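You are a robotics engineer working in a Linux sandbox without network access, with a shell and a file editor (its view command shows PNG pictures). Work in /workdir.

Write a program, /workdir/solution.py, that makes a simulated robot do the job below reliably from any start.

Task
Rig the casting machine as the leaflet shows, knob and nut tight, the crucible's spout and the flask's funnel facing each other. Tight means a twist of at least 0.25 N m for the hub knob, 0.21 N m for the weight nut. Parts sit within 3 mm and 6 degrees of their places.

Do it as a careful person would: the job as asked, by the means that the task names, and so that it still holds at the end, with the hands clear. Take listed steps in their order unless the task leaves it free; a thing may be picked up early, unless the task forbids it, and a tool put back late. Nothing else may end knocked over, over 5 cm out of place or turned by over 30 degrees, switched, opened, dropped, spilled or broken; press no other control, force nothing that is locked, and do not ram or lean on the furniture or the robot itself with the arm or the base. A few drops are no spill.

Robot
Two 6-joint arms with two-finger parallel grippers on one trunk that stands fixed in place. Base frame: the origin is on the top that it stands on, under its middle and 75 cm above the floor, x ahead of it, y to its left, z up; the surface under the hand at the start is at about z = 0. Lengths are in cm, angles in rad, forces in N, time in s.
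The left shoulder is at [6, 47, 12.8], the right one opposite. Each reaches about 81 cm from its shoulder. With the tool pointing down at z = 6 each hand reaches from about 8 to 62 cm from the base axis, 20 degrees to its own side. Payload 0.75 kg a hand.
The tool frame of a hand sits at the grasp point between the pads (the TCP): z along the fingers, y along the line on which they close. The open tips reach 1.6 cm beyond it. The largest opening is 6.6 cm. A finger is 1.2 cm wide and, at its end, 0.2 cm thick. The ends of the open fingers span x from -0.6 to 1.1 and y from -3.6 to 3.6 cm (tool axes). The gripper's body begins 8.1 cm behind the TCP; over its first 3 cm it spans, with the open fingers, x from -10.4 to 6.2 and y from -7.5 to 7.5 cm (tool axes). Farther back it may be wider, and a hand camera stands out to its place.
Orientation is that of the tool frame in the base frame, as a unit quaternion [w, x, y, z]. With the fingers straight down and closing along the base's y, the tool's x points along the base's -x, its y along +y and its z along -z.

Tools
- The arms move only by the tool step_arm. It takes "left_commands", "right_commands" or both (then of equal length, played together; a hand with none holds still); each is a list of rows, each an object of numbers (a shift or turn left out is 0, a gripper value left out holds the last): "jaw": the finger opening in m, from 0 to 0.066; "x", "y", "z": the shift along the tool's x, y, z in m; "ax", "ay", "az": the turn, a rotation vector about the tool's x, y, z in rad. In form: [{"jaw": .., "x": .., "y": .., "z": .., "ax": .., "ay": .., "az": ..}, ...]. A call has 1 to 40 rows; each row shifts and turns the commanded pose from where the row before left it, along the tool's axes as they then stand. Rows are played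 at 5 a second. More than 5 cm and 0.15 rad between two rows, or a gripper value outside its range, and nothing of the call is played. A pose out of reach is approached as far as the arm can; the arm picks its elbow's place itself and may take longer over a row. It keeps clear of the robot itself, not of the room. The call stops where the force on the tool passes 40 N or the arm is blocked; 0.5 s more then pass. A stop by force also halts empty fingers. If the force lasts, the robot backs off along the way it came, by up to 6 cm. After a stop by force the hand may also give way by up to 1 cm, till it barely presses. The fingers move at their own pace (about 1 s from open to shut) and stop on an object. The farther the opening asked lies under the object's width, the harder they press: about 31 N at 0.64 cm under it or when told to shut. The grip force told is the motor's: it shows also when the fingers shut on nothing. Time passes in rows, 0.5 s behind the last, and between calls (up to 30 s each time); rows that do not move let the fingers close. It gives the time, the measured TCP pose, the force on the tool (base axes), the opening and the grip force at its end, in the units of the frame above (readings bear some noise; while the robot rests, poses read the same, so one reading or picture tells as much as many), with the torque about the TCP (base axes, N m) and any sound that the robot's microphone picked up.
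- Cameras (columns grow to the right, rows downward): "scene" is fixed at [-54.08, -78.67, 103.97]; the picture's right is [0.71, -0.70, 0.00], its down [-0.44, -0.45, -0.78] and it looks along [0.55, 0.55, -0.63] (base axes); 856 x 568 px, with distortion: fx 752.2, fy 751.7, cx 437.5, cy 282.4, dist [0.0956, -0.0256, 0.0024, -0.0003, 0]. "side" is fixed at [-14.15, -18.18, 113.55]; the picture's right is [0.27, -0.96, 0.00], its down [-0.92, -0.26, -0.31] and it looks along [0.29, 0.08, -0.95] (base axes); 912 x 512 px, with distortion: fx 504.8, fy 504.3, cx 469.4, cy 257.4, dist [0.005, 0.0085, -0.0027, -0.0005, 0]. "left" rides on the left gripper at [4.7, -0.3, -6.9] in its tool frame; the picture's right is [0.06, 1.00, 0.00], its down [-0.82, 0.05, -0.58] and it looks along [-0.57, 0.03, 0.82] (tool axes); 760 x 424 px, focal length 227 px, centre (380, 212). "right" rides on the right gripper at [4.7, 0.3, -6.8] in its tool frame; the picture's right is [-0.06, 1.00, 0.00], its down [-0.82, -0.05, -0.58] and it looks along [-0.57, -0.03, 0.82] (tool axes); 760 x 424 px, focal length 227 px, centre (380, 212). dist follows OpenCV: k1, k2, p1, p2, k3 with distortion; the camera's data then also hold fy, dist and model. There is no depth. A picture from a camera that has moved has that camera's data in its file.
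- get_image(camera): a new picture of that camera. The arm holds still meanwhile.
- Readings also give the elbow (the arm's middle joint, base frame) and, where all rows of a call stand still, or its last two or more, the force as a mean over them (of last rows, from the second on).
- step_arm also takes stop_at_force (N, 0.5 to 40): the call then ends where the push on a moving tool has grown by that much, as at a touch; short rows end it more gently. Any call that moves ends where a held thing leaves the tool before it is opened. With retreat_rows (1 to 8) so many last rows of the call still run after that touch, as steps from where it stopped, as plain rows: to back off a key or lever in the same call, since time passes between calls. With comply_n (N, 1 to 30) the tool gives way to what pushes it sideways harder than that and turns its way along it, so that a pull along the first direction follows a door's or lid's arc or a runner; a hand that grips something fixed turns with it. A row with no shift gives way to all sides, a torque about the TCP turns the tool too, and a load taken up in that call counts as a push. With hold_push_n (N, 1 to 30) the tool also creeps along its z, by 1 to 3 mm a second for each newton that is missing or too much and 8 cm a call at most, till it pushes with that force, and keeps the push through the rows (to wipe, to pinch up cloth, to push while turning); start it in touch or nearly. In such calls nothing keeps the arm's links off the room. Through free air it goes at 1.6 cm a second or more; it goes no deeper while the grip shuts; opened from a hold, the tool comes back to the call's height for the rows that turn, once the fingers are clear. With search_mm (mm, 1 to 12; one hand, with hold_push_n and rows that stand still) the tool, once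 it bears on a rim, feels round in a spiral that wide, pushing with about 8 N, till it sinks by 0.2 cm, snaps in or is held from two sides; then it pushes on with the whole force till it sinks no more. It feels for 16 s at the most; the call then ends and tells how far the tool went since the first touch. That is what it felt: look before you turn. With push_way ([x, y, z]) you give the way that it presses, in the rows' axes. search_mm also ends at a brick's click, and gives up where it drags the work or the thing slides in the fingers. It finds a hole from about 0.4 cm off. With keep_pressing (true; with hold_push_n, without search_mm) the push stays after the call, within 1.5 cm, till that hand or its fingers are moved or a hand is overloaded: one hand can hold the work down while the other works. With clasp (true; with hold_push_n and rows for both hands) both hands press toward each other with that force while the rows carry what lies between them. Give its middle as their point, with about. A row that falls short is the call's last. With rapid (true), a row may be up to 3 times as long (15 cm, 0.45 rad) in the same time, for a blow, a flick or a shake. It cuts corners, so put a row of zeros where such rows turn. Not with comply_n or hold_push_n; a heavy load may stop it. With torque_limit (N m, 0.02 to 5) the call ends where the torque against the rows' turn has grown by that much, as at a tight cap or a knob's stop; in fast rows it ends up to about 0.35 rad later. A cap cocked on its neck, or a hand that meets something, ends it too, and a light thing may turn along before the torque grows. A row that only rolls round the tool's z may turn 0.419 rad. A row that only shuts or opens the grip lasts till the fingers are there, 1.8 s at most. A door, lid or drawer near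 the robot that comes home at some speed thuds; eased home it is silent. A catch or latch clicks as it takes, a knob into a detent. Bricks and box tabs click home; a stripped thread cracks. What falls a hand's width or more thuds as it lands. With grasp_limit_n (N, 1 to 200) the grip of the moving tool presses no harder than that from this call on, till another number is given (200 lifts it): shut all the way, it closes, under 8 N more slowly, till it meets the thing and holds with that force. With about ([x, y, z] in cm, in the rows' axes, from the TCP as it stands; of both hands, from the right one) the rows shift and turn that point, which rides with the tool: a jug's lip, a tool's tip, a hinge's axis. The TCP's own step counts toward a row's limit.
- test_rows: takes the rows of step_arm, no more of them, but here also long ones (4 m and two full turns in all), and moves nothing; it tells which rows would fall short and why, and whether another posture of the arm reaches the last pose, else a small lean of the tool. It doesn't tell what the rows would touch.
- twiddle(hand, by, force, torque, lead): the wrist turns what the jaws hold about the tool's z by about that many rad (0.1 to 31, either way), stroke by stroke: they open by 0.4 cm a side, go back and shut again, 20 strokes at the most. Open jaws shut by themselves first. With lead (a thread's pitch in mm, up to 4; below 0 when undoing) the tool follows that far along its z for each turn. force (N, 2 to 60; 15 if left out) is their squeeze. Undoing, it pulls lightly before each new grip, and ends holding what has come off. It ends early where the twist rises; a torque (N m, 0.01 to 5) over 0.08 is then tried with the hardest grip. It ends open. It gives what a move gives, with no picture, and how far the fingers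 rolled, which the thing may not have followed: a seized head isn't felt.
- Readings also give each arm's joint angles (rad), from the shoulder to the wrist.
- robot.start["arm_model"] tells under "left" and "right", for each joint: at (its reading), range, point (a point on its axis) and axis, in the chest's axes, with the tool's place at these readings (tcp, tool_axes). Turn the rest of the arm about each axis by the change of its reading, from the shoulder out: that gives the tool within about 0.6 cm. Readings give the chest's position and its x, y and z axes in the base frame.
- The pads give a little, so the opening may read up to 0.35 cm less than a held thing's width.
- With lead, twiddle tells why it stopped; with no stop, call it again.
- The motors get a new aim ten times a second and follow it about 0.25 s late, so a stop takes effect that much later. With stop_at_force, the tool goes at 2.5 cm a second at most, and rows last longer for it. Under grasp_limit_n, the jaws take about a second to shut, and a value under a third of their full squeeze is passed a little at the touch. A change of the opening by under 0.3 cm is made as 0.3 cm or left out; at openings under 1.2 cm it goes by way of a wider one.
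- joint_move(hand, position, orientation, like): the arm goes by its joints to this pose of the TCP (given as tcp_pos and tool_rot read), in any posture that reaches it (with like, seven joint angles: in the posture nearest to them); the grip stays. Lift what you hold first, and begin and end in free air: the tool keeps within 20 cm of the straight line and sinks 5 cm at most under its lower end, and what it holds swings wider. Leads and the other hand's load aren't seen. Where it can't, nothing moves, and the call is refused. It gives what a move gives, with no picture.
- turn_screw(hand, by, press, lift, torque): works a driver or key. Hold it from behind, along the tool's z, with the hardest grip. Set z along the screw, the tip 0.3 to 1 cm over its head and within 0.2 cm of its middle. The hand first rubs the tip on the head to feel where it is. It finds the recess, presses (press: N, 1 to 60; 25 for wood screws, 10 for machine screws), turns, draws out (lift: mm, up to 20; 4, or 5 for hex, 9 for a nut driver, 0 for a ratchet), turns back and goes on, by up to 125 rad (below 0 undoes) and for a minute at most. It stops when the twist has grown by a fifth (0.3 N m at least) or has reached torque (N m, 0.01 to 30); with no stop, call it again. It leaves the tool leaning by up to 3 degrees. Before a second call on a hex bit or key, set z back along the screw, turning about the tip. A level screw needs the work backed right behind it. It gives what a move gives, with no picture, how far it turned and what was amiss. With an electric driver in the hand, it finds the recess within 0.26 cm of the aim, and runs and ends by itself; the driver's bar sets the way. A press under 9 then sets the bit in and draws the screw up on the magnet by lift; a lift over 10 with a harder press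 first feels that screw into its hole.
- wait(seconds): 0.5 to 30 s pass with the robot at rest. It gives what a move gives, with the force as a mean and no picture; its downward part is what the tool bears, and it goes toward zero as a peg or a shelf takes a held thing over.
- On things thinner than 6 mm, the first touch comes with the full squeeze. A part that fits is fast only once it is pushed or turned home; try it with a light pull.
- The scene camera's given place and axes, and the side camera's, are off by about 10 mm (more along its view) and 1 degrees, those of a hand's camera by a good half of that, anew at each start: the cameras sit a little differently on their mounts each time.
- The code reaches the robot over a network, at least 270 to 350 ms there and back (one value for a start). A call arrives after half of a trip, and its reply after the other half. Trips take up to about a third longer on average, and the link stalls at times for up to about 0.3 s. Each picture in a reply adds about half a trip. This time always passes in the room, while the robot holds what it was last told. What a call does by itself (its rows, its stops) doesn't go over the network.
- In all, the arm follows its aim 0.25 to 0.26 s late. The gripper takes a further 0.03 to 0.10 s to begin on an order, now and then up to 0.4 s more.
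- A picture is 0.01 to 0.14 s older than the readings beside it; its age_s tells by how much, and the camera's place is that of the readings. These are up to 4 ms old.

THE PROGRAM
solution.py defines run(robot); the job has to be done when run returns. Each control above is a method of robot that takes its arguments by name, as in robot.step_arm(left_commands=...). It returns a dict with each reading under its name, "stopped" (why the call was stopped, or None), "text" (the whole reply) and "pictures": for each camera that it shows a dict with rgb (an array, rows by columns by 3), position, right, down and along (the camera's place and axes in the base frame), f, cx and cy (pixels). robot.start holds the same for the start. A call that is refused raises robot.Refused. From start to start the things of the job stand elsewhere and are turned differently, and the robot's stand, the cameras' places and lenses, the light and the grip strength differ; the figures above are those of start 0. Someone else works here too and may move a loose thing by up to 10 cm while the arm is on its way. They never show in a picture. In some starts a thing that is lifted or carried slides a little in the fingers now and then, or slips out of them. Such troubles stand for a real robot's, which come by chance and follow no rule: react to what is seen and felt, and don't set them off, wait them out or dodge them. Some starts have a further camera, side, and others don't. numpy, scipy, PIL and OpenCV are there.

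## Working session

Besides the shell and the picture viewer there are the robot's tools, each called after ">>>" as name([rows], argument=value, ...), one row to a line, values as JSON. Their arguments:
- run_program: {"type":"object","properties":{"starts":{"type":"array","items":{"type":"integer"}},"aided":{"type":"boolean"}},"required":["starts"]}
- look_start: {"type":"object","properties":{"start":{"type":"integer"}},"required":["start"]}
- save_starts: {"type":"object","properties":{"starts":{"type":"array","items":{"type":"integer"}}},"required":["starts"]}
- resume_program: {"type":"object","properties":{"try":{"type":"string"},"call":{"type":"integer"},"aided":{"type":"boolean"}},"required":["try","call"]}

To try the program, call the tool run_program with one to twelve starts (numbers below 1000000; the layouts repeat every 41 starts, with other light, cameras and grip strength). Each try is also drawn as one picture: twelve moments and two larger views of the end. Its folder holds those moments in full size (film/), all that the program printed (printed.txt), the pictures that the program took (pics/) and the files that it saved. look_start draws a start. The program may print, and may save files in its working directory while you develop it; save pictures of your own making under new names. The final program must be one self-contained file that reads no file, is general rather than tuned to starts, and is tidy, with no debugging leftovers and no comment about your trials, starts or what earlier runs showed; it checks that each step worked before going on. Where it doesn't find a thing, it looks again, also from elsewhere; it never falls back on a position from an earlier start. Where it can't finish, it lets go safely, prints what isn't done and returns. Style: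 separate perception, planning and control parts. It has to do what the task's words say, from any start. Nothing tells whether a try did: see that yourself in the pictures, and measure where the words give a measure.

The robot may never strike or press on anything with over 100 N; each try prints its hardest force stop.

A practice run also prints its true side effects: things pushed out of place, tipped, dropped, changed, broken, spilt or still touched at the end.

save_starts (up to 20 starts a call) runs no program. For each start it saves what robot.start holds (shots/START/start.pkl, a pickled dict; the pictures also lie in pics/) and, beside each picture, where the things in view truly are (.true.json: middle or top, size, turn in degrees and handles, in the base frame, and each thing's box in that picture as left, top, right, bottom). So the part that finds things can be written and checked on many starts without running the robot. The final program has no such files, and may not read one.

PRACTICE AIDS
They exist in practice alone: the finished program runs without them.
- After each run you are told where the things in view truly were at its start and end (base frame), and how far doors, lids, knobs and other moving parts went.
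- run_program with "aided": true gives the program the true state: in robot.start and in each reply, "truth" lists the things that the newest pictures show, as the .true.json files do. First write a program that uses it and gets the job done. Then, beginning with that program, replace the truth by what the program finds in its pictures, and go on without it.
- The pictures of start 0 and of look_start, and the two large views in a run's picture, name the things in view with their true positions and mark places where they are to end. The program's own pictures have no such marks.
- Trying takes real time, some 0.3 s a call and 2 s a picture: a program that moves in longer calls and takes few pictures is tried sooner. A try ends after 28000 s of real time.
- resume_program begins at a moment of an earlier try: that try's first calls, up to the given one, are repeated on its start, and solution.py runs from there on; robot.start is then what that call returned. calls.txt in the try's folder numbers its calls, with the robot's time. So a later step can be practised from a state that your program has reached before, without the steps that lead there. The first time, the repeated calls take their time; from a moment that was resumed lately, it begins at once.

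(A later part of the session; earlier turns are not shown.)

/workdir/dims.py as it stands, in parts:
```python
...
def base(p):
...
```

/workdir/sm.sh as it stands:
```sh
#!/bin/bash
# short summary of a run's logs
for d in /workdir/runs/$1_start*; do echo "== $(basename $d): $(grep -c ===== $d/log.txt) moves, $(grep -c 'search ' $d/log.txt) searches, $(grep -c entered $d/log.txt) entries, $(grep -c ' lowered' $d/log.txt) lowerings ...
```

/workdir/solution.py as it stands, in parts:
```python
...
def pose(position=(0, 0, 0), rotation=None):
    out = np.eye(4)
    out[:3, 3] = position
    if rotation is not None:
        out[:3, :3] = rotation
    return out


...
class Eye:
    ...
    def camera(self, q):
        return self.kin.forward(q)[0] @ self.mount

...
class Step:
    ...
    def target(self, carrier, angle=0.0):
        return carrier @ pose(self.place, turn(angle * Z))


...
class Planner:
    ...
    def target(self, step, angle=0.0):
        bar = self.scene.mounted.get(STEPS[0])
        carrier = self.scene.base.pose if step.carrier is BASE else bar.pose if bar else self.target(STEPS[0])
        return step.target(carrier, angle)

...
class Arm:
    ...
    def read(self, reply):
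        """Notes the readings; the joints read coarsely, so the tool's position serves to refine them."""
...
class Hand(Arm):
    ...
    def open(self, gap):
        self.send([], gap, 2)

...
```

```bash
cd /workdir && ./sm.sh 039 | cut -c1-900; grep -E "=====|TROUBLE|lost|search |placed|centre" runs/039_start103/log.txt | cut -c1-210 | head -120
```

```text
== 039_start100: 16 moves, 0 searches, 12 entries, 15 lowerings

== 039_start101: 15 moves, 0 searches, 12 entries, 14 lowerings

== 039_start102: 17 moves, 0 searches, 12 entries, 16 lowerings
[335] lost weight|[344] TROUBLE the left arm was held up (the force on the tool passed its limit at 47 N (the readings are from after the stop)|[346] TROUBLE the left arm was held up (the force on the tool passed its limit at 46 N (the readings are from after the stop)|

== 039_start103: 26 moves, 405 searches, 12 entries, 15 lowerings
[76] lost crucible|[230] lost washer|[422] TROUBLE the fingers do not hold the washer squarely |[431] lost washer|[896] lost washer|[1476] TROUBLE the machine does not show |[1479] TROUBLE the right arm was held up (the held thing left the tool|[1483] lost washer|[1605] lost washer|[2108] TROUBLE the left arm was held up (out of reach) |[2171] TROUBLE the left arm was held up (the held thing left the tool|[2175] lost weight|[2370] TROUBLE the right arm was held up (the held thing left the tool|[2374] lost carriage|[2444] TROUBLE the right arm was held up (the held thing left the tool|[2448] lo

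== 039_start104: 14 moves, 0 searches, 12 entries, 15 lowerings
[663] TROUBLE the left arm was held up (out of reach) |

== 039_start105: 17 moves, 3 searches, 12 entries, 16 lowerings
[87] TROUBLE the right arm does not reach that far |[384] TROUBLE the left arm was held up (the held thing left the tool|[388] lost weight|[501] lost weight nut|[687] TROUBLE the right arm was held up (the held thing left the tool|[691] lost cradle|

== 039_start106: 18 moves, 2 searches, 13 entries, 17 lowerings
[65] TROUBLE the machine does not show |[206] TROUBLE the right arm was held up (the held thing left the tool|[210] lost washer|[768] TROUBLE the right arm was held up (the held thing left the tool|[772] lost cradle|

== 039_start107: 16 moves, 0 searches, 12 entries, 15 lowerings
[732] TROUBLE the right arm does not reach that far |

[36] ===== casting arm : weight cost 7.0 (1, 2, 14) None [20.   -8.5  -0.05] [44.23 -2.03 -0.08] tilt 0.01
[55] ===== casting arm : weight nut cost 5.5 (0, 2, 20) None [40.  51.5  0. ] [32.22 12.74  0.45] tilt 0.58
[73] ===== casting arm : crucible cost 4.1 (1, 0, 0) None [ 47.5 -23.5   0. ] [34.7  -9.34 -0.11] tilt 0.01
[76] lost crucible
[88] search crucible [34.69 -9.34  6.  ] [(array([41.07, -9.61, -0.06]), '0.01', ('truth', [42.0, -9.0, 1.9], 45.0, 0))]
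[88] ===== casting arm : crucible cost 4.1 (1, 0, 0) None [ 47.5 -23.5   0. ] [41.07 -9.61 -0.06] tilt 0.01
[105] ===== casting arm : casting arm cost 8.4 (0, 3, 12) None [56.5 43.9  0. ] [12.28  0.07  0.04] tilt 0.00
[124] ===== casting arm : casting arm cost 1.1 (0, 0, 12) 0.0 None [56.66 43.69  0.07] tilt 0.00
[178] centre -0.01 [ 0.3 -0.7 -0.  -0.2  0.1 -0. ] gap 3.56/30 F [-3.   3.3  5.7] Tz 0.03 j5 2.52
[182] placed casting arm [ 0.1 -0.1  1.2  1.9  0.2 -0.1] ('truth', [37.5, 4.6, 9.9], -90.0, 2)
[182] ===== washer : washer cost 1.5 (0, 0, 20) 1.0471975511965976 None [25.29 21.7   0.04] tilt 0.00
[230] lost washer
[237] search washer [37.13  6.4   6.  ] []
[237] search washer [37.13  6.4   6.  ] []
[244] search washer [52.35 26.33  2.66] []
[244] search washer [52.35 26.33  2.66] []
[251] search washer [37.22 10.79 10.6 ] []
[251] search washer [37.22 10.79 10.6 ] []
[257] search washer [35. 12.  6.] []
[263] search washer [35. 12.  6.] []
[270] search washer [54. 12.  6.] []
[270] search washer [54. 12.  6.] []
[278] search washer [55.37 29.84  2.12] []
[278] search washer [55.37 29.84  2.12] []
[284] search washer [58.03 33.13  1.51] []
[284] search washer [58.03 33.13  1.51] []
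[291] search washer [ 35. -12.   6.] []
[291] search washer [ 35. -12.   6.] []
[300] search washer [46.68 -6.94 11.77] []
[300] search washer [46.68 -6.94 11.77] []
[307] search washer [ 48.43 -24.72   3.12] []
[307] search washer [ 48.43 -24.72   3.12] []
[314] search washer [16. 12.  6.] []
[314] search washer [16. 12.  6.] []
[322] search washer [38.3  -3.35  8.88] []
[322] search washer [38.3  -3.35  8.88] []
[328] search washer [ 29.63 -23.65   6.91] []
[328] search washer [ 29.63 -23.65   6.91] []
[336] search washer [ 54. -12.   6.] []
[336] search washer [ 54. -12.   6.] []
[343] search washer [ 28.94 -27.22   4.1 ] []
[343] search washer [ 28.94 -27.22   4.1 ] []
[352] search washer [55.89  8.1   8.88] []
[352] search washer [55.89  8.1   8.88] []
[360] search washer [ 16. -12.   6.] []
[360] search washer [ 16. -12.   6.] []
[366] search washer [ 27.53 -29.69   3.75] []
[366] search washer [ 27.53 -29.69   3.75] []
[372] search washer [ 43.25 -15.16  10.4 ] []
[372] search washer [ 43.25 -15.16  10.4 ] []
[379] search washer [35. 36.  6.] []
[379] search washer [35. 36.  6.] []
[387] search washer [54.38  8.55  2.68] []
[393] search washer [54.38  8.55  2.68] []
[399] search washer [54. 36.  6.] []
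[399] search washer [54. 36.  6.] []
[408] search washer [51.66 10.24 10.84] []
[416] search washer [51.66 10.24 10.84] [(array([37.09,  6.29,  7.21]), '0.01', ('truth', [37.5, 6.4, 7.9], 77.0, 2))]
[416] ===== washer : washer cost 1.3 (1, 4, 18) 1.590903988292117 None [37.09  6.29  7.21] tilt 0.01
[422] TROUBLE the fingers do not hold the washer squarely ['gap 6.60/0 F [ 1.3 -0.3  1.3] Tz -0.01 j5 0.11', 'gap 3.56/30 F [-1.  -1.   0.2] Tz -0.01 j5 2.34']
[426] ===== washer : washer cost 5.8 (0, 2, 6) 4.1887902047863905 None [37.13  6.67  7.14] tilt 0.02
[431] lost washer
[438] search washer [37.06  6.29  6.  ] []
[438] search washer [37.06  6.29  6.  ] []
[446] search washer [52.93  1.29  1.67] []
[446] search washer [52.93  1.29  1.67] []
[454] search washer [ 53.44 -15.15   1.41] []
[454] search washer [ 53.44 -15.15   1.41] []
[462] search washer [35. 12.  6.] []
[462] search washer [35. 12.  6.] []
[478] search washer [53.24 27.3   2.68] []
[485] search washer [53.24 27.3   2.68] []
[493] search washer [54. 12.  6.] []
[493] search washer [54. 12.  6.] []
[499] search washer [35.39  5.68  6.65] []
[499] search washer [35.39  5.68  6.65] []
[506] search washer [ 43.56 -11.63   8.36] []
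[506] search washer [ 43.56 -11.63   8.36] []
[512] search washer [ 35. -12.   6.] []
[512] search washer [ 35. -12.   6.] []
[512] search washer [ 58.5  -14.43   1.79] []
[512] search washer [ 58.5  -14.43   1.79] []
[519] search washer [ 61.33 -19.62   2.34] []
[519] search washer [ 61.33 -19.62   2.34] []
[526] search washer [16. 12.  6.] []
[526] search washer [16. 12.  6.] []
[534] search washer [ 29.68 -20.18   6.17] []
[534] search washer [ 29.68 -20.18   6.17] []
[541] search washer [32.51  8.35  3.63] []
[541] search washer [32.51  8.35  3.63] []
[549] search washer [ 54. -12.   6.] []
[549] search washer [ 54. -12.   6.] []
[555] search washer [53.49 -9.78  2.46] []
[555] search washer [53.49 -9.78  2.46] []
[562] search washer [52.25 -0.94  2.71] []
[562] search washer [52.25 -0.94  2.71] []
[569] search washer [ 16. -12.   6.] []
[569] search washer [ 16. -12.   6.] []
[576] search washer [ 27.47 -29.18   4.05] []
[576] search washer [ 27.47 -29.18   4.05] []
[591] search washer [ 64.92 -18.6    1.56] []
[591] search washer [ 64.92 -18.6    1.56] []
[598] search washer [35. 36.  6.] []
[598] search washer [35. 36.  6.] []
[605] search washer [53.66 22.98  0.98] []
[605] search washer [53.66 22.98  0.98] []
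[611] search washer [54.41  9.68  1.44] []
[611] search washer [54.41  9.68  1.44] []
[617] search washer [54. 36.  6.] []
[617] search washer [54. 36.  6.] []
[623] search washer [29.43 12.5   1.56] []
[623] search washer [29.43 12.5   1.56] []
[628] search washer [60.54  5.41  1.81] []
[628] search washer [60.54  5.41  1.81] []
[636] search washer [16. 36.  6.] []
[636] search washer [16. 36.  6.] []
[642] search washer [14.94 49.1   3.67] []
[642] search washer [14.94 49.1   3.67] []
[648] search washer [ 2.6  38.04  2.77] []
[648] search washer [ 2.6  38.04  2.77] []
```

View /workdir/runs/039_start103/film.png

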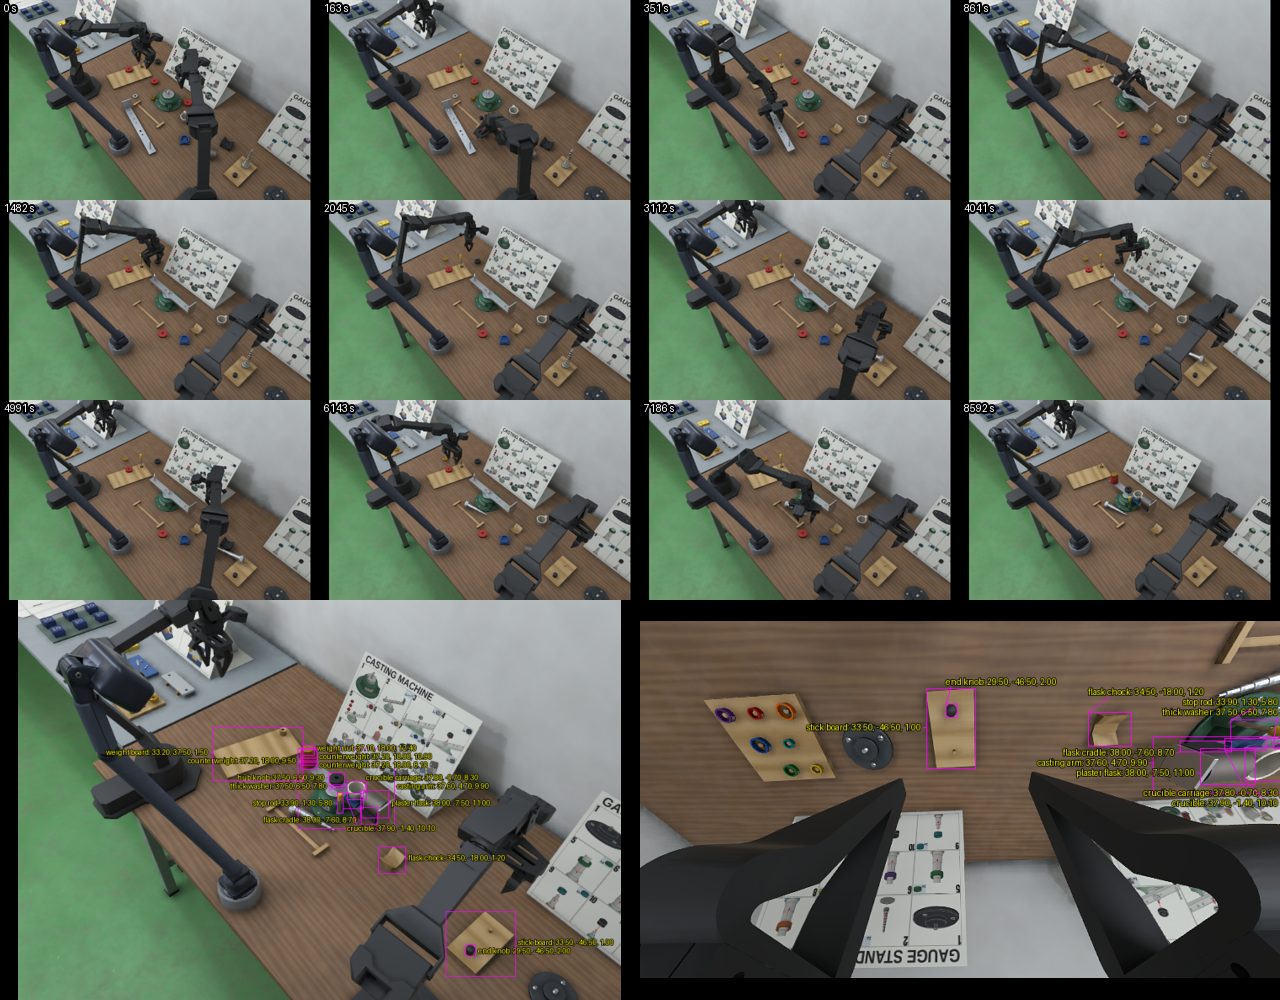

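```bash
cd /workdir && awk -F'[][]' '$2>=195 && $2<=237' runs/039_start103/log.txt | grep -v "steer\|press" | cut -c1-420; grep -E "=====|TROUBLE|lost|search .*array|placed|centre" runs/039_start103/log.txt | cut -c1-230 | awk -F'[][]' '$2>=416 && $2<=2000'; cat pv.py
```

```text
[196]   held sup 0.45 n 109 [ 0.1  0.  -0.   0.  -0.   0. ] moved 0.47 n 107 [-1.5 -0.1  2.1 -0.5 -4.   0. ]
[196]   machine 0.69 [(212, 0.66), (372, 0.68)] [-0.1 -0.   0.2 -0.   0.1 -0. ] [-0. -0. -0.  0. -0.  0.]
[196] hover [ 0.9  1.1  1.7  0.  -0.3 -0. ] gap 2.84/30 F [-0.3  0.6 -0.2] Tz 0.01 j5 -0.63
[213]   held sup 0.47 n 108 [ 0.1  0.1 -0.1 -0.  -0.1  0. ] moved 0.49 n 110 [ 0.8 -0.  -1.4  0.6  1.9  0. ]
[213]   machine 0.71 [(217, 0.63), (318, 0.73)] [ 0.1  0.1 -0.2 -0.1 -0.  -0. ] [ 0. -0.  0. -0. -0. -0.]
[213] entered [-0.2 -0.5 -4.3  1.   0.4 -0.1] gap 2.82/30 F [-1.   1.6  0.2] Tz -0.01 j5 -0.63
[220]   held sup 0.44 n 96 [ 0.1  0.1 -0.  -0.3  0.2 -0. ] moved 0.45 n 97 [ 0.6  0.1 -0.6 -0.8  2.3  0. ]
[220]   machine 0.60 [(207, 0.55), (293, 0.51)] [-0.2 -0.2 -0.1 -0.5 -0.1  0.1] [-0.  -0.   0.  -0.2 -0.1  0. ]
[220] lowered [ 0.4 -0.7  0.8  0.5 -0.1 -0.4] gap 2.82/30 F [-3.4  2.7  9.9] Tz 0.04 j5 -0.63
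[224]   machine 0.68 [(309, 0.6), (400, 0.58)] [-0.   0.4 -0.1  0.4  0.1  0.1] [ 0.1 -0.2  0.   0.5 -0.1 -0.2]
[224]   mounted washer cov 1.00 [('0.46', 109, array([ 0.4, -0.8,  0.4,  0.3,  0.5, -0. ])), ('0.45', 110, array([ 0.4, -0.8,  0.6,  0.3, -0. , -0. ])), ('0.45', 110, array([ 0.4, -0.8,  0.5,  0.2,  0.3,  0. ])), ('0.45', 111, array([ 0.5, -0.7,  0.9,  0.5, -0.4, -0. ]))]
[224] route 0.00 13 [36.16  6.14 15.  ]
[226]   machine 0.73 [(289, 0.6), (436, 0.54)] [-0.  -0.4 -0.   0.   0.1  0.2] [ 0.   0.1  0.2 -0.2  0.3 -0.2]
[226]   mounted washer cov 0.98 [('0.30', 106, array([ 0.4, -0.1,  1.1,  1. ,  0.7, -0. ])), ('0.31', 106, array([ 0.6,  0. ,  1.8,  1. ,  0. , -0. ])), ('0.21', 127, array([ 4.3,  2.9, 33. ,  0.3, -0.2, -0. ])), ('0.19', 104, array([-7.9,  2.8,  2.7,  0.1, -0.3, -0. ]))]
[226] route 0.00 13 [37.13 10.4  15.  ]
[228]   machine 0.71 [(397, 0.67), (411, 0.62)] [ 0.3 -0.   0.1  0.1 -0.1 -0.1] [ 0.1  0.2 -0.3 -0.  -0.3  0. ]
[228]   mounted washer cov 1.00 [('0.42', 74, array([ 0.6, -0.9, -0.5,  0.8, -2.5,  0. ])), ('0.41', 79, array([ 0.9, -0.8,  0.4, -0. , -3.1, -0. ])), ('0.43', 69, array([ 0.5, -2.5, -3.5,  0.2, -1.8, -0. ])), ('0.43', 67, array([ 0.4, -2.9, -4.2,  0.3, -1.3, -0. ]))]
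[228] route 0.00 13 [33.26  7.43 15.  ]
[230]   machine 0.73 [(386, 0.62), (256, 0.61)] [-0.3  0.2  0.6 -0.  -0.2 -0.1] [ 0.2 -0.  -0.4  0.   0.5  0.2]
[230]   mounted washer cov 1.00 [('0.40', 80, array([ 0.8, -0.7,  0.6, -1.9, -3.5, -0. ])), ('0.40', 80, array([ 0.9, -0.7,  0.6, -2.1, -3.6, -0. ])), ('0.34', 86, array([-4.3,  0.1,  9. , -0.7, -0.7, -0. ])), ('0.36', 83, array([-3.7,  0.1,  7.7, -0.2, -0.5, -0. ]))]
[230] lost washer
[230] route 0.00 29 [40.99  7.43 13.  ]
[232] route 0.00 42 [35.13  2.93 13.  ]
[235] route 0.00 27 [36.09 10.26 13.  ]
[237] search washer [37.13  6.4   6.  ] []
[237] search washer [37.13  6.4   6.  ] []
[237] route 0.00 34 [44.88 29.36  9.66]
[416] search washer [51.66 10.24 10.84] [(array([37.09,  6.29,  7.21]), '0.01', ('truth', [37.5, 6.4, 7.9], 77.0, 2))]
[416] ===== washer : washer cost 1.3 (1, 4, 18) 1.590903988292117 None [37.09  6.29  7.21] tilt 0.01
[422] TROUBLE the fingers do not hold the washer squarely ['gap 6.60/0 F [ 1.3 -0.3  1.3] Tz -0.01 j5 0.11', 'gap 3.56/30 F [-1.  -1.   0.2] Tz -0.01 j5 2.34']
[426] ===== washer : washer cost 5.8 (0, 2, 6) 4.1887902047863905 None [37.13  6.67  7.14] tilt 0.02
[431] lost washer
[894] search washer [ 35. -36.   6.] [(array([ 36.79, -46.81,   1.71]), '0.24', ('truth', [37.5, 6.4, 8.0], 78.0, 3))]
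[894] ===== washer : washer cost 3.4 (1, 4, 2) 5.759586531581287 None [ 36.79 -46.81   1.71] tilt 0.24
[896] lost washer
[1465] search washer [ 36.08 -32.33   8.56] [(array([ 36.94, -43.91,   2.96]), '1.31', ('truth', [37.5, 6.4, 8.0], 78.0, 3))]
[1465] ===== washer : washer cost 5.9 (1, 7, 18) 4.71238898038469 None [ 36.94 -43.91   2.96] tilt 1.31
[1476] TROUBLE the machine does not show ['gap 6.60/0 F [-0.3 -0.2 -1. ] Tz 0.00 j5 0.13', 'gap 3.12/30 F [-4.2 -1.9 -1.9] Tz -0.26 j5 -0.73']
[1479] TROUBLE the right arm was held up (stopped in row 7 (right hand): the held thing left the tool; the commanded pose is now the measured one) ['gap 6.60/0 F [-0.3 -0.2 -1. ] Tz 0.00 j5 0.13', 'gap 0.00/23 F [ 0.2 -1.9 -0.1] T
[1483] lost washer
[1594] search washer [36.81  7.62  9.39] [(array([37.26,  6.29,  7.45]), '0.01', ('truth', [37.5, 6.4, 8.0], 80.0, 4))]
[1598] placed casting arm [0.2 0.3 2.2 3.6 0.3 2.1] ('truth', [37.6, 4.5, 10.0], -88.0, 4)
[1605] lost washer
[1822] search washer [ 2.7  -3.71  2.15] [(array([3.24, 1.89, 2.64]), '0.93', ('truth', [37.5, 6.4, 8.0], 80.0, 4))]
[1822] ===== washer : washer cost 88.9 (1, np.int64(50), 23) None [ 17.5  -25.5    1.49] [3.24 1.89 2.64] tilt 0.93
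[1891] search washer [54.83 10.05  2.38] [(array([37.23,  6.58,  7.29]), '0.14', ('truth', [37.5, 6.4, 8.0], 80.0, 4))]
[1894] placed washer [ 0.4 -0.1  0.1  1.8  0.7 -0. ] ('truth', [37.5, 6.4, 8.0], 80.0, 4)
[1894] ===== hub knob : hub knob cost 0.2 (0, 0, 6) 5.759586531581287 None [54.53 35.68  0.05] tilt 0.00
# ./py pv.py RUN n1 n2 ... : crops of recorded pictures (turned upright)
import sys,pickle,cv2,numpy as np
def recs(run):
    out=[]
    with open('/workdir/runs/%s/record.pkl'%run,'rb') as f:
        while True:
            try: out.append(pickle.load(f))
            except EOFError: return out
if __name__=='__main__':
    R=recs(sys.argv[1]); ims=[]; w=int(sys.argv[2])
    for n in map(int,sys.argv[3:]):
        p=list(R[n][2]['pictures'].values())[0]['rgb'][:,:,::-1]
        h=min(424,int(w*0.8)); y0=int(np.clip(175-h//2,0,424-h))
        im=p[y0:y0+h,380-w//2:380+w//2][::-1,::-1]; im=cv2.resize(im,(500,int(500*h/w)),interpolation=cv2.INTER_CUBIC)
        cv2.putText(im,str(n),(5,20),0,0.6,(255,255,0),2); ims.append(im)
    while len(ims)%3: ims.append(ims[0]*0)
    cv2.imwrite('/tmp/m.png',np.vstack([np.hstack(ims[i:i+3]) for i in range(0,len(ims),3)]))
```

```bash
cd /workdir && ./py pv.py 039_start103 240 196 220 224 226 228 230
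```

```text
(no output)
```

View /tmp/m.png

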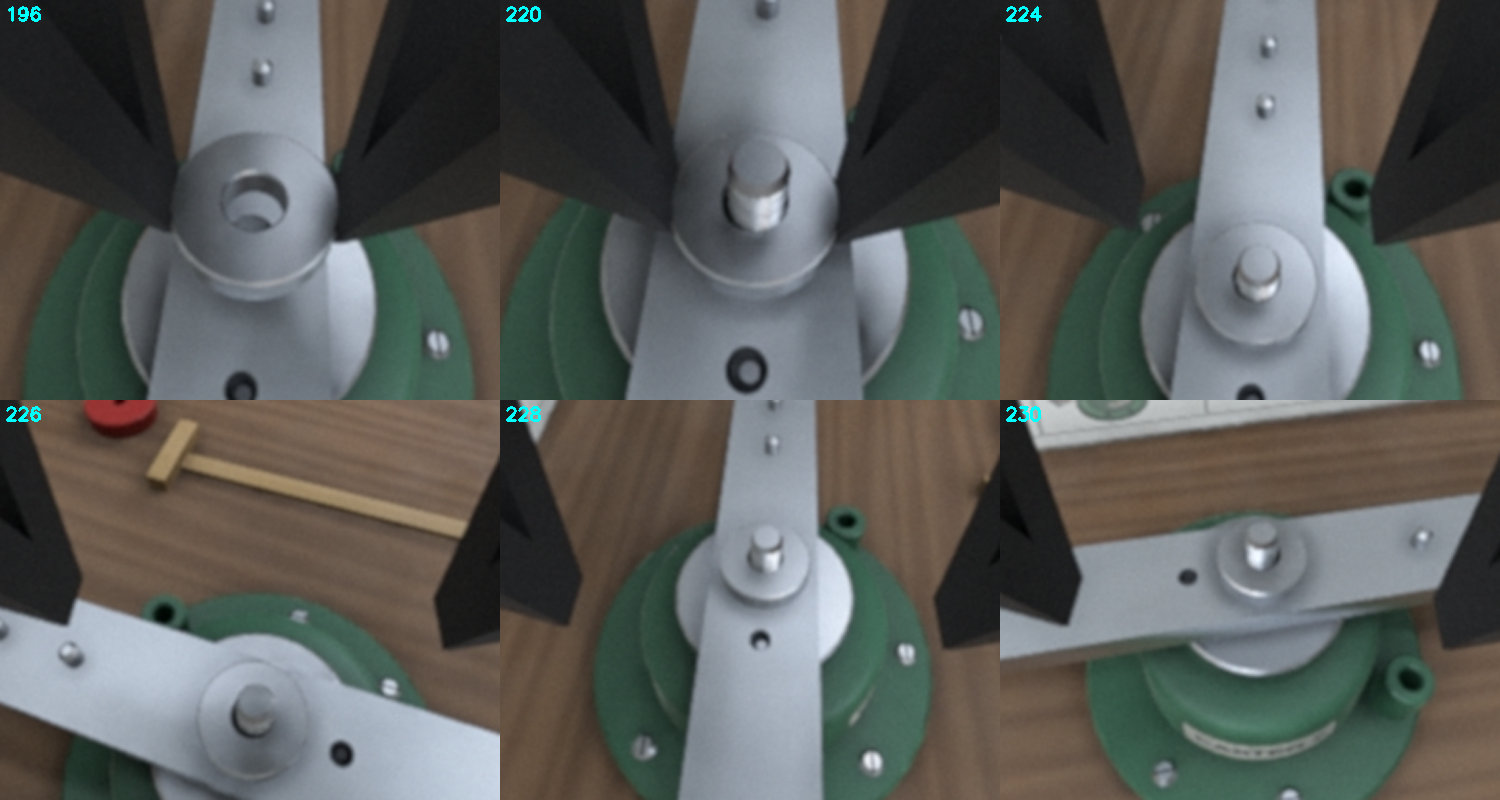

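```bash
cd /workdir && cat src/d_view.py; cat srv.py; cat ask
```

```text
# ======================================================================================
# Perception: pictures, and bodies fitted to their edges
# ======================================================================================

class View:
    """A hand camera's picture, and the pose that the camera is believed to have had."""

    DIRECTIONS = 8

    def __init__(self, picture, camera):
        self.rgb = np.ascontiguousarray(picture["rgb"])
        self.f, self.centre = picture["f"], np.array([picture["cx"], picture["cy"]]) - 0.5
        self.size = np.array(self.rgb.shape[1::-1])
        self.tone = cv2.GaussianBlur((self.rgb.astype(np.float32) ** 2).astype(np.uint16), (0, 0), 0.6)
        self.camera = camera
        self.blockers = []

    def project(self, local):
        return self.centre + self.f * local[..., :2] / np.maximum(local[..., 2:], 1e-3)

    def pixel(self, points):
        return self.project(apply(inverse(self.camera), points))

    def inside(self, pixels, margin=2):
        return np.all((pixels >= margin) & (pixels <= self.size - 1 - margin), axis=-1)

    def rays(self, pixels):
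        pixels = np.asarray(pixels, float)
        local = np.concatenate([(pixels - self.centre) / self.f, np.ones(pixels.shape[:-1] + (1,))], axis=-1)
        return local @ self.camera[:3, :3].T

    def on_level(self, pixels, z):
        rays = self.rays(pixels)
        return self.camera[:3, 3] + rays * (z - self.camera[2, 3]) / np.minimum(rays[..., 2:], -1e-3)

    def depth(self, point):
        return (point - self.camera[:3, 3]) @ self.camera[:3, 2]

    def light(self, pixels):
        """The linear light, from 0 to 1, at an array of pixels."""
        pixels = pixels.astype(np.float32)
        tone = cv2.remap(self.tone, pixels[..., 0], pixels[..., 1], cv2.INTER_LINEAR, borderMode=cv2.BORDER_REPLICATE)
        return tone * np.float32(255 ** -2)

    def ridges(self):
        """For each of some directions, how clearly an edge runs across it at each pixel (0 to 255)."""
        tone = self.tone * np.float32(255 ** -2)
        mean = np.full(3, 1 / 3, np.float32)
        across, down = (cv2.Sobel(tone, -1, dx, 1 - dx, scale=1 / 8) / (tone @ mean + 0.01)[..., None] for dx in (1, 0))
        layers = []
        for angle in np.arange(self.DIRECTIONS) * np.pi / self.DIRECTIONS:
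            c, s = np.float32(np.cos(angle)), np.float32(np.sin(angle))
            power, stray = ((change * change) @ (9 * mean) - 8 * (change @ mean) ** 2
                            for change in (c * across + s * down, c * down - s * across))
            clear = power / (power + 2 * stray + 0.2 ** 2)
            layers.append(cv2.dilate((255 * clear).astype(np.uint8), np.ones((2, 2))))
        return np.array(layers)

    def silhouette(self, bodies, grow=0):
        """Which pixels the bodies (shape, pose) cover."""
        mask = np.zeros(self.size[::-1], np.uint8)
        for shape, where in bodies:
            for corners in shape.hulls:
                seen = apply(inverse(self.camera) @ where, corners)
                if (seen[:, 2] > 0.3).sum() > 2:
                    pixels = np.clip(self.project(seen[seen[:, 2] > 0.3]), -9000, 9000)
                    cv2.fillConvexPoly(mask, cv2.convexHull(np.round(pixels).astype(np.int32)), 1)
        return cv2.dilate(mask, np.ones((2 * grow + 1,) * 2)) > 0

    def look_up(self, image, points):
        """An image's values where the points show, and zero for those outside the picture."""
        seen = apply(inverse(self.camera), points)
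        pixels = np.round(self.project(seen))
        shown = self.inside(pixels, 0) & (seen[..., 2] > 1)
        column, row = np.moveaxis(np.where(shown[..., None], pixels, 0).astype(int), -1, 0)
        return image[row, column] * shown

    def riders(self):
        """The bodies that ride with the camera and block its view."""
        return [(shape, self.camera @ local) for shape, local in self.blockers]

    def hidden(self, points, others=(), least=0.04):
        """Which points lie behind one of the other (shape, pose), or behind what rides with the camera."""
        hidden, eye = np.zeros(len(points), bool), self.camera[:3, 3]
        ways = unit(points - eye)
        for shape, where in self.riders() + list(others):
            to, radius = where[:3, :3] @ shape.ball[0] + where[:3, 3] - eye, shape.ball[1]
            near = np.flatnonzero(~hidden & (to @ to - np.maximum(ways @ to, 0) ** 2 < radius ** 2))
            if near.size:
                back = inverse(where)
                hidden[near] = shape.hides(apply(back, eye), apply(back, points[near]), least)
        return hidden

    def outline(self, shape, where, others=(), pitch=2.0):
        """The visible edge points of a body and their directions, in its own frame, about pitch pixels apart."""
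        local = inverse(self.camera) @ where
        points, tangents = shape.edges(inverse(local)[:3, 3])
        seen = apply(local, points)
        pixels = self.project(seen)
        stride = np.linalg.norm(self.project(seen + shape.spacing * tangents @ local[:3, :3].T) - pixels, axis=1)
        count = np.floor(np.cumsum(np.minimum(stride / pitch, 1)))
        keep = (np.diff(count, prepend=-1) > 0) & (seen[:, 2] > 1) & self.inside(pixels)
        points, tangents = points[keep], tangents[keep]
        keep = ~self.hidden(apply(where, points), [(shape, where)] + list(others))
        return points[keep], tangents[keep]

    def normals(self, where, points, tangents):
        """The pixels of a body's edge points, and the edges' normals there."""
        pixels = self.pixel(apply(where, points))
        along = unit(self.pixel(apply(where, points + 0.01 * tangents)) - pixels)
        return pixels, np.c_[-along[:, 1], along[:, 0]]

    def crossings(self, pixels, normals, reach, count=3):
        """The strongest edges along each normal: their offsets in pixels and their strengths."""
        offsets = np.arange(-reach - 1.5, reach + 1.6, 0.5)
        line = pixels[:, None] + offsets[None, :, None] * normals[:, None]
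        side = np.c_[normals[:, 1], -normals[:, 0]][:, None]
        tone = sum(self.light(line + s * side) for s in (-1, 0, 1)) / 3
        change = tone[:, 2:] - tone[:, :-2]
        grey = change.mean(axis=2)
        slope = np.sqrt(grey ** 2 + 3 * ((change - grey[..., None]) ** 2).sum(axis=2))
        before, at, after = slope[:, :-2], slope[:, 1:-1], slope[:, 2:]
        strength = np.where((at >= before) & (at > after), at, 0) / (2 * tone[:, 2:-2].mean(axis=2) + 0.02)
        place = offsets[2:-2] + 0.25 * (before - after) / np.minimum(before - 2 * at + after, -1e-6)
        best = np.argsort(-strength, axis=1)[:, :count]
        return np.take_along_axis(place, best, 1), np.take_along_axis(strength, best, 1)


class Match:
    """A body's outline in one picture, and the edges that lie within reach pixels of it."""

    FEWEST = 12

    def __init__(self, view, shape, where, others, reach):
        self.view = view
        self.points, tangents = view.outline(shape, where, others)
        self.count = len(self.points)
        if self:
            self.pixels, self.normals = view.normals(where, self.points, tangents)
            self.offsets, strengths = view.crossings(self.pixels, self.normals, reach)
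            self.merits = (strengths ** 2 / (strengths ** 2 + 0.06 ** 2)
                           * np.sqrt(strengths / (strengths.max(axis=1, keepdims=True) + 1e-6)))

    def __bool__(self):
        return self.count >= self.FEWEST

    def gaps(self, where, width):
        """How far each outline point lies from its likeliest edge, and how much that edge counts."""
        moved = np.sum((self.view.pixel(apply(where, self.points)) - self.pixels) * self.normals, axis=1)
        gaps = self.offsets - moved[:, None]
        merits = self.merits / (1 + (gaps / width) ** 2) ** 2
        pick = np.arange(self.count), np.argmax(merits, axis=1)
        return gaps[pick], merits[pick]

    def support(self, where):
        """The share of the outline that lies on an edge."""
        return float(self.gaps(where, 1.2)[1].mean())

    def equations(self, where, width):
        """The normal equations for nudging the body onto the edges."""
        gaps, weights = self.gaps(where, width)
        view, levers = self.view, self.points @ where[:3, :3].T
        seen = apply(inverse(view.camera), levers + where[:3, 3])
        slopes = view.f / seen[:, 2:] * np.c_[self.normals, -np.sum(self.normals * seen[:, :2], axis=1) / seen[:, 2]]
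        slopes = slopes @ view.camera[:3, :3].T
        jacobian = np.c_[slopes, np.cross(levers, slopes)]
        weighted = jacobian.T * (weights / width ** 2)
        return weighted @ jacobian, weighted @ gaps


class Fit:
    """A body's pose as found in pictures.

    support is the share of its visible outline that lies on an edge, count the number of outline
    points, spread the covariance of a nudge to the pose, and cover the share that has the right colour.
    """

    def __init__(self, where, support=0.0, count=0, spread=np.eye(6)):
        self.pose, self.support, self.count, self.spread = where, support, count, spread
        self.cover = 0.0


def evidence(fit):
    """How many more of a fit's outline points lie on an edge than would by chance."""
    return (fit.support - 0.35) * fit.count


def narrowing(reach):
    return np.geomspace(reach * 0.8, max(0.3 * reach, 0.7), 4)


def fit_edges(views, shape, guess, sigma, others=(), reaches=(6, 3, 2), prior=None, about=None):
    """Refines a body's pose until its outline lies on the pictures' edges.

    sigma holds the standard errors of the prior pose (the guess, if none is given): three shifts
    of the point about (its origin, if none is given) and three turns.
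    """
    where, prior = guess, guess if prior is None else prior
    lever = carried(np.zeros(3) if about is None else about - prior[:3, 3])
    pull = lever.T @ np.diag(1 / np.asarray(sigma, float) ** 2) @ lever
    for reach in reaches:
        matches = list(filter(None, (Match(view, shape, where, others, reach) for view in views)))
        if not matches:
            return Fit(guess)
        for width in narrowing(reach):
            information, push = map(sum, zip(*(match.equations(where, width) for match in matches)))
            where = nudged(where, np.linalg.solve(information + pull, push + pull @ difference(prior, where)))
    counts = [match.count for match in matches]
    return Fit(where, np.average([match.support(where) for match in matches], weights=counts), sum(counts),
               np.linalg.inv(information + pull))


def slide(views, shape, guess, shifts, others=(), least=0):
    """Tries a body at many shifts; gives the pose whose outline meets the most edges, and that share.

    An outline of under least points counts as that long.
    """
    total, count = np.zeros(len(shifts)), 0
    for view in views:
        points, tangents = view.outline(shape, guess, others, pitch=4.0)
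        thin = slice(None, None, len(points) // 120 + 1)
        pixels, normals = view.normals(guess, points[thin], tangents[thin])
        seen = apply(inverse(view.camera) @ guess, points[thin]).astype(np.float32)
        moves = (shifts @ view.camera[:3, :3]).astype(np.float32)
        scale = np.float32(view.f) / np.maximum(seen[:, 2:] + moves[:, 2], 1)
        column, row = (np.clip((seen[:, i, None] + moves[:, i]) * scale + np.float32(view.centre[i] + 1), 0,
                               view.size[i] - 1).astype(np.int32) for i in (0, 1))
        layer = np.round(np.arctan2(normals[:, 1], normals[:, 0]) * view.DIRECTIONS / np.pi).astype(np.int32)
        index = ((layer % view.DIRECTIONS)[:, None] * int(view.size[1]) + row) * int(view.size[0]) + column
        total += view.ridges.ravel().take(index).sum(axis=0)
        count += len(pixels)
    best = np.argmax(total)
    return shifted(guess, shifts[best]), total[best] / 255 / max(count, least, Match.FEWEST)


def lattice(reach, pitch, axes=np.eye(3)):
    """Shifts of up to reach along each of three axes."""
    steps = [np.arange(-(r // p), r // p + 0.5) * p for r, p in np.broadcast(reach, np.ones(3) * pitch)]
    return np.stack(np.meshgrid(*steps), axis=-1).reshape(-1, 3) @ axes.T


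class Eye:
    """Where an arm's fingers and camera truly are at given joint readings; learnt from the pictures."""

    SIGMA = np.r_[[0.02] * 3, [0.05] * 3, [0.6] * 3, [0.006] * 2, 0.1, 0.1, 0.25, [0.005] * 3]

    def __init__(self, model, mount):
        self.model, self.kin, self.mount = model, model, mount
        self.errors = np.zeros(self.SIGMA.size)
        self.table_tint = None

    def find_mount(self, pictures, gap):
        """Finds the camera's place on the hand from the outline of the fingers."""
        blend = np.sqrt(np.mean([picture["rgb"].astype(np.float32) ** 2 for picture in pictures], axis=0))
        view, fingers = View(dict(pictures[0], rgb=blend), self.mount), finger_edges(gap)
        shifts = lattice((1.5, 1.5, 0), 0.05, self.mount[:3, :3])
        guesses = [slide([view], fingers, pose(depth * self.mount[:3, 2]), shifts)[0] for depth in np.linspace(-1.5, 1.5, 11)]
        fit = max((fit_edges([view], fingers, guess, [0.5] * 3 + [0.01] * 3, reaches=(8, 6, 3, 2), prior=np.eye(4))
                   for guess in guesses), key=lambda found: found.support)
        self.mount = inverse(fit.pose) @ self.mount
        return fit

    def find_table_tint(self, shots):
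        """Notes how the table top looks to this camera: it is what most of the pictures show."""
        tints = np.vstack([shot.tint()[shot.table_pixels()][::20] for shot in shots])
        tint = np.median(tints, axis=0)
        for reach in (0.2, 0.1, 0.06):
            tint = np.median(tints[np.linalg.norm(tints[:, 1:] - tint[1:], axis=1) < reach], axis=0)
        self.table_tint = tint

    def camera(self, q):
        return self.kin.forward(q)[0] @ self.mount

    def jacobian(self, q):
        camera = self.camera(q)
        return np.column_stack([difference(self.model.corrected(self.errors + step).forward(q)[0] @ self.mount, camera)
                                for step in 1e-4 * np.eye(self.errors.size)]) / 1e-4

    def prior(self):
        return self.SIGMA, -self.errors

    def nudge(self, change):
        self.errors = self.errors + change
        self.kin = self.model.corrected(self.errors)


class Shot(View):
    """A view whose camera may stand a little off from where the arm's readings put it."""

    def __init__(self, picture, eye, q, gap):
        super().__init__(picture, eye.camera(q))
        self.eye, self.q, self.sigma = eye, q, np.array([0.07] * 3 + [0.003] * 3)
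        self.blockers = [(finger_solids(gap), inverse(eye.mount))]

    @property
    def tool(self):
        return self.camera @ inverse(self.eye.mount)

    def from_tool(self):
        """This shot with the tool's frame for the outer one."""
        view = copy.copy(self)
        view.camera = self.eye.mount
        return view

    def tint(self):
        """Each pixel's brightness, and its red and its blue against its green, as logarithms."""
        red, green, blue = np.moveaxis(np.log(cv2.GaussianBlur(self.rgb, (0, 0), 0.8) + np.float32(4)), 2, 0)
        return np.dstack([(red + green + blue) / 3, red - green, blue - green])

    def unblocked(self):
        return ~self.silhouette(self.riders(), 3)

    def table_pixels(self):
        spots = self.on_level(np.dstack(np.meshgrid(*map(np.arange, self.size))), 0)
        return self.unblocked() & (abs(spots[..., 0] - 30) < 25) & (abs(spots[..., 1]) < 45)

    def colours(self):
        """Each pixel's colours as flags, judged against the table top; none where the hand is in the way."""
        light, red, blue = np.moveaxis(self.tint() - self.eye.table_tint.astype(np.float32), 2, 0)
        hue, glare = 1.75 * red + blue, self.rgb[..., 0] > 240
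        grey = (red > -0.36) & (red < -0.09) & (blue > 0.06) & (blue < 0.38)
        tests = {SEEN: True, BARE: (abs(hue) < 0.09) & (blue > -0.13) & (blue < 0.065),
                 WOOD: (hue < -0.09) & (blue > -0.4) & np.where(glare, blue < 0.08, (red > -0.2) & (blue < -0.02)),
                 RED: red > 0.3, GREEN: (red < -0.36) & (blue < 0.25), BLUE: (red < -0.25) & (blue > 0.4),
                 YELLOW: np.where(glare & (red < -0.12), blue < 0.05, (blue < -0.4) & (red < 0.3)),
                 GREY: (red > -0.36) & (blue - red > 0.11) & (abs(blue + red) < 0.15),
                 PALE: grey & (light > -0.25), DARK: grey & (light < 0.1)}
        return (sum(np.uint16(flag) * test for flag, test in tests.items()) * self.unblocked()).astype(np.uint16)

    def prior(self):
        return self.sigma, difference(self.eye.camera(self.q), self.camera)

    def nudge(self, change):
        self.camera = nudged(self.camera, change)


def adjust(shots, things, eyes, reaches, rest=()):
    """Nudges cameras, things and the eyes' errors together until all outlines lie on the pictures' edges."""
    blocks = list(shots) + list(things) + list(eyes)
    ends = np.cumsum([block.prior()[0].size for block in blocks])
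    slot = {block: np.arange(end - block.prior()[0].size, end) for block, end in zip(blocks, ends)}
    for reach in reaches:
        bodies = {thing: (thing.shape, thing.pose) for thing in list(things) + list(rest)}
        matches = [(thing, Match(shot, *bodies[thing], [bodies[b] for b in bodies if b is not thing], reach))
                   for shot in shots for thing in things if thing.may_show_in(shot)]
        slopes = {shot: shot.eye.jacobian(shot.q) for shot in shots if shot.eye in slot}
        for width in narrowing(reach):
            information, push = np.zeros((ends[-1], ends[-1])), np.zeros(ends[-1])

            def add(index, jacobian, weight, drive):
                information[np.ix_(index, index)] += jacobian.T @ weight @ jacobian
                push[index] += jacobian.T @ drive

            for block in blocks:
                sigma, strain = block.prior()
                index, jacobian = slot[block], np.eye(sigma.size)
                if block in slopes:
                    index, jacobian = np.r_[index, slot[block.eye]], np.c_[jacobian, -slopes[block]]
                add(index, jacobian, np.diag(sigma ** -2.0), strain / sigma ** 2)
            for thing, match in matches:
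                if match:
                    jacobian = np.c_[np.eye(6), -carried(thing.pose[:3, 3] - match.view.camera[:3, 3])]
                    add(np.r_[slot[thing], slot[match.view]], jacobian, *match.equations(thing.pose, width))
            change = np.linalg.solve(information, push)
            for block in blocks:
                block.nudge(change[slot[block]])
    return [(thing, match) for thing, match in matches if match]
# ./py srv.py RUN N [NAME] & : replays RUN up to call N with the run's own solution, then serves ./ask NAME script.py
import sys,os,ast,io,traceback,contextlib,glob,time
run,N=sys.argv[1],int(sys.argv[2]); name=sys.argv[3] if len(sys.argv)>3 else 'a'
G={'__name__':'sol'}; exec(compile(open('/workdir/runs/%s/solution.py'%run).read(),'solution.py','exec'),G)
G['PROXY']=P=G['Proxy'](None,'/workdir/runs/'+run,N,record=False); D=G['D']; G['D']=lambda *a:None
try: G['main'](P)
except G['EndOfRecord'] as e:
    tb=e.__traceback__; fr=[]
    while tb: fr.append(tb.tb_frame); tb=tb.tb_next
G['D']=D; G['FR']={f.f_code.co_name:f.f_locals for f in fr}; G['job']=G['FR']['main']['job']; G['scene']=G['job'].scene; G['planner']=G['job'].planner
def reload(*names):
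    """all functions and methods from src, and the named assignments"""
    for f in sorted(glob.glob('/workdir/src/*.py')):
        for n in ast.parse(open(f).read()).body:
            run_=lambda node,ns: exec(compile(ast.Module([node],[]),f,'exec'),G,ns)
            if isinstance(n,ast.FunctionDef) and n.name!='main': run_(n,G)
            elif isinstance(n,ast.Assign) and any(isinstance(x,ast.Name) and x.id in names for t in n.targets for x in ast.walk(t)): run_(n,G)
            elif isinstance(n,ast.ClassDef):
                if n.name not in G: run_(n,G); continue
                for m in n.body:
                    if isinstance(m,(ast.FunctionDef,ast.Assign)) and getattr(m,'name','')!='__init__':
                        ns=dict(vars(G[n.name])); old=dict(ns); run_(m,ns); ns={k:v for k,v in ns.items() if old.get(k) is not v}
                        for k,v in ns.items(): setattr(G[n.name],k,v)
G['reload']=reload; G['time']=time
q='/tmp/srv_'+name; open(q+'.ready','w').close()
while True:
    if os.path.exists(q+'.in'):
        src=open(q+'.in').read(); os.remove(q+'.in'); out=io.StringIO()
        with contextlib.redirect_stdout(out):
            G['LOGF']=out
            try: exec(src,G)
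            except BaseException: traceback.print_exc(file=out,limit=-3)
        open(q+'.tmp','w').write(out.getvalue()); os.rename(q+'.tmp',q+'.out')
    time.sleep(0.1)
#!/bin/bash
q=/tmp/srv_$1; while [ ! -e $q.ready ]; do sleep 1; done; rm -f $q.out; cat > $q.in0; mv $q.in0 $q.in; while [ ! -e $q.out ]; do sleep 0.2; done; cat $q.out
```

```bash
cd /workdir && cat > /tmp/w.py <<'E'
import sys,pickle,numpy as np,copy
run=sys.argv[1]
G={'__name__':'sol'}; exec(compile(open('/workdir/runs/%s/solution.py'%run).read(),'solution.py','exec'),G)
G['PROXY']=P=G['Proxy'](None,'/workdir/runs/'+run,10**9,record=False); G['D']=lambda *a:None
old=G['fit_mounted']; out=[]
def spy(scene,thing,shots,place):
    r=old(scene,thing,shots,place)
    if thing.kind in (G['BAR'],G['WASHER']):
        s=shots[0]; there=thing.kind is G['WASHER']
        where=G['STEPS'][1].target(scene.base.pose)
        others=[(t.kind.name,t.pose.copy()) for t in scene.things if t.kind is not G['WASHER']]
        out.append(dict(run=run,n=P.n,there=there,rgb=s.rgb,f=s.f,centre=s.centre,camera=s.camera.copy(),where=where,others=others,gap=6.6,mount=s.eye.mount,tint=s.eye.table_tint,blockers=[(b.hulls,l) for b,l in s.blockers]))
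    if thing.kind is G['KNOB'] or P.n>330 or (thing.kind is G['WASHER'] and r): raise G['EndOfRecord']()
    return r
G['fit_mounted']=spy
try: G['main'](P)
except G['EndOfRecord']: pass
pickle.dump(out,open('/tmp/wash/%s.pkl'%run,'wb'))
E
mkdir -p /tmp/wash; time (ls -d runs/03[6789]_start* | xargs -n1 basename | xargs -P2 -n1 ./py /tmp/w.py > /tmp/w.out 2>&1); ls /tmp/wash | wc -l; sort /tmp/w.out | uniq -c | head
```

```text
Still running in the background as job /tmp/bash_jobs.1000/9b9baee34dd7 (pid 12303).
```

```bash
cd /workdir && ls /tmp/wash | wc -l; awk -F'[][]' '$2>=331 && $2<=356' runs/039_start102/log.txt | cut -c1-300; sed -n '335,350p' runs/039_start102/calls.txt | cut -c1-200
```

```text
31
[331]   machine 0.77 [(308, 0.69), (217, 0.63)] [-0.   0.  -0.1  0.1 -0.2  0. ] [ 0.3  0.1 -0.1 -0.1  0.1 -0.1]
[331]   mounted hub knob cov 1.00 [('0.61', 313, array([-0.3, -0.1,  0.5,  0.4, -0.6, -0. ])), ('0.61', 313, array([-0.4, -0. ,  0.5,  0.6, -0.5, -0. ])), ('0.61', 313, array([-0.4, -0.1,  0.6,  0.5, -0.5, -0. ])), ('0.61', 312, array([-0.4, -0.1,  0.7,  0.5, -0.5, -0. ]))]
[331] placed hub knob [-0.3 -0.1  0.5  0.4 -0.6 -0. ] ('truth', [32.5, 1.5, 9.3], 97.0, 0)
[331] ===== weight : weight cost 0.2 (0, 0, 6) 4.71238898038469 None [52.35 38.65  0.12] tilt 0.00
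[331] route 0.00 26 [52.08 38.92  9.51]
[333]   loose weight sup 0.74 cov 1.00 n 170 [ 0.4  0.1 -0.8  0.1 -0.1  0. ]
[335]   loose weight sup 0.03 cov 0.00 n 228 [-2.3  1.   0.1  0.  -0.   0. ]
[335] lost weight
[335] route 0.00 23 [53.38 38.66 13.  ]
[337] route 0.00 23 [51.67 39.36 13.  ]
[339] route 0.00 25 [55.42 46.13 13.  ]
[341] route 0.00 13 [60.77 37.03  8.09]
[343]   loose weight sup 0.82 cov 1.00 n 156 [-0.   0.1 -1.   2.6  0.5 -0.5]
[343] route 0.00 42 [59.3  35.91  8.09]
[344] TROUBLE the left arm was held up (stopped in row 9 (left hand): the force on the tool passed its limit at 47 N (the readings are from after the stop); the commanded pose is now the measured one) ['gap 6.60/0 F [-1.1 -0.5 -0.5] Tz 0.01 j5 0.86', 'gap 6.60/0 F [ 0.2  0.5 -0.9] Tz -0.02 j5 0.13']
[345] ===== weight : weight cost 0.4 (0, 0, 15) 2.356194490192345 None [60.32 36.17  0.09] tilt 0.06
[345] route 0.00 31 [59.59 35.66  9.45]
[346] TROUBLE the left arm was held up (stopped in row 4 (left hand): the force on the tool passed its limit at 46 N (the readings are from after the stop); the commanded pose is now the measured one) ['gap 5.81/0 F [-2.6  0.8 -0.1] Tz -0.03 j5 0.72', 'gap 6.60/0 F [ 0.2  0.5 -0.9] Tz -0.02 j5 0.13'
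[347] ===== weight : weight cost 0.6 (0, 0, 22) 0.5235987755982988 None [31.56 22.66  1.  ] tilt 0.00
[347] route 0.00 18 [31.82 22.47 10.4 ]
[349]   loose weight sup 0.75 cov 0.99 n 178 [ 0.   0.1  1.1 -0.8 -0.7 -0.3]
[351]   loose weight sup 0.75 cov 1.00 n 227 [ 0.4 -0.5 -0.6 -0.9 -0.9 -0.2]
[352] at grasp [-0.2  0.7  0.   0.  -0.1 -0.3] gap 5.81/0 F [ 0.8 -0.1  0.7] Tz -0.05 j5 0.21
[353] closed gap 4.51/25 F [-0.3  1.1  3.3] Tz 0.02 j5 0.22
[355]   held sup 0.69 n 239 [-2.   0.2 -1.  -0.2 -0.6 -0. ] moved 0.69 n 239 [-2.   0.2 -1.1 -0.2 -0.5  0.2]
[355] route 0.24 15 [32.5  12.95 17.82]
335 896.2 s get_image
336 903.1 s step_arm
337 903.4 s get_image
338 910.2 s step_arm
339 910.6 s get_image
340 917.8 s step_arm
341 918.2 s get_image
342 923.1 s step_arm
343 923.5 s get_image
344 926.6 s step_arm
345 929.0 s step_arm
346 931.7 s step_arm
347 933.6 s step_arm
348 939.8 s step_arm
349 940.2 s get_image
350 943.8 s step_arm
```

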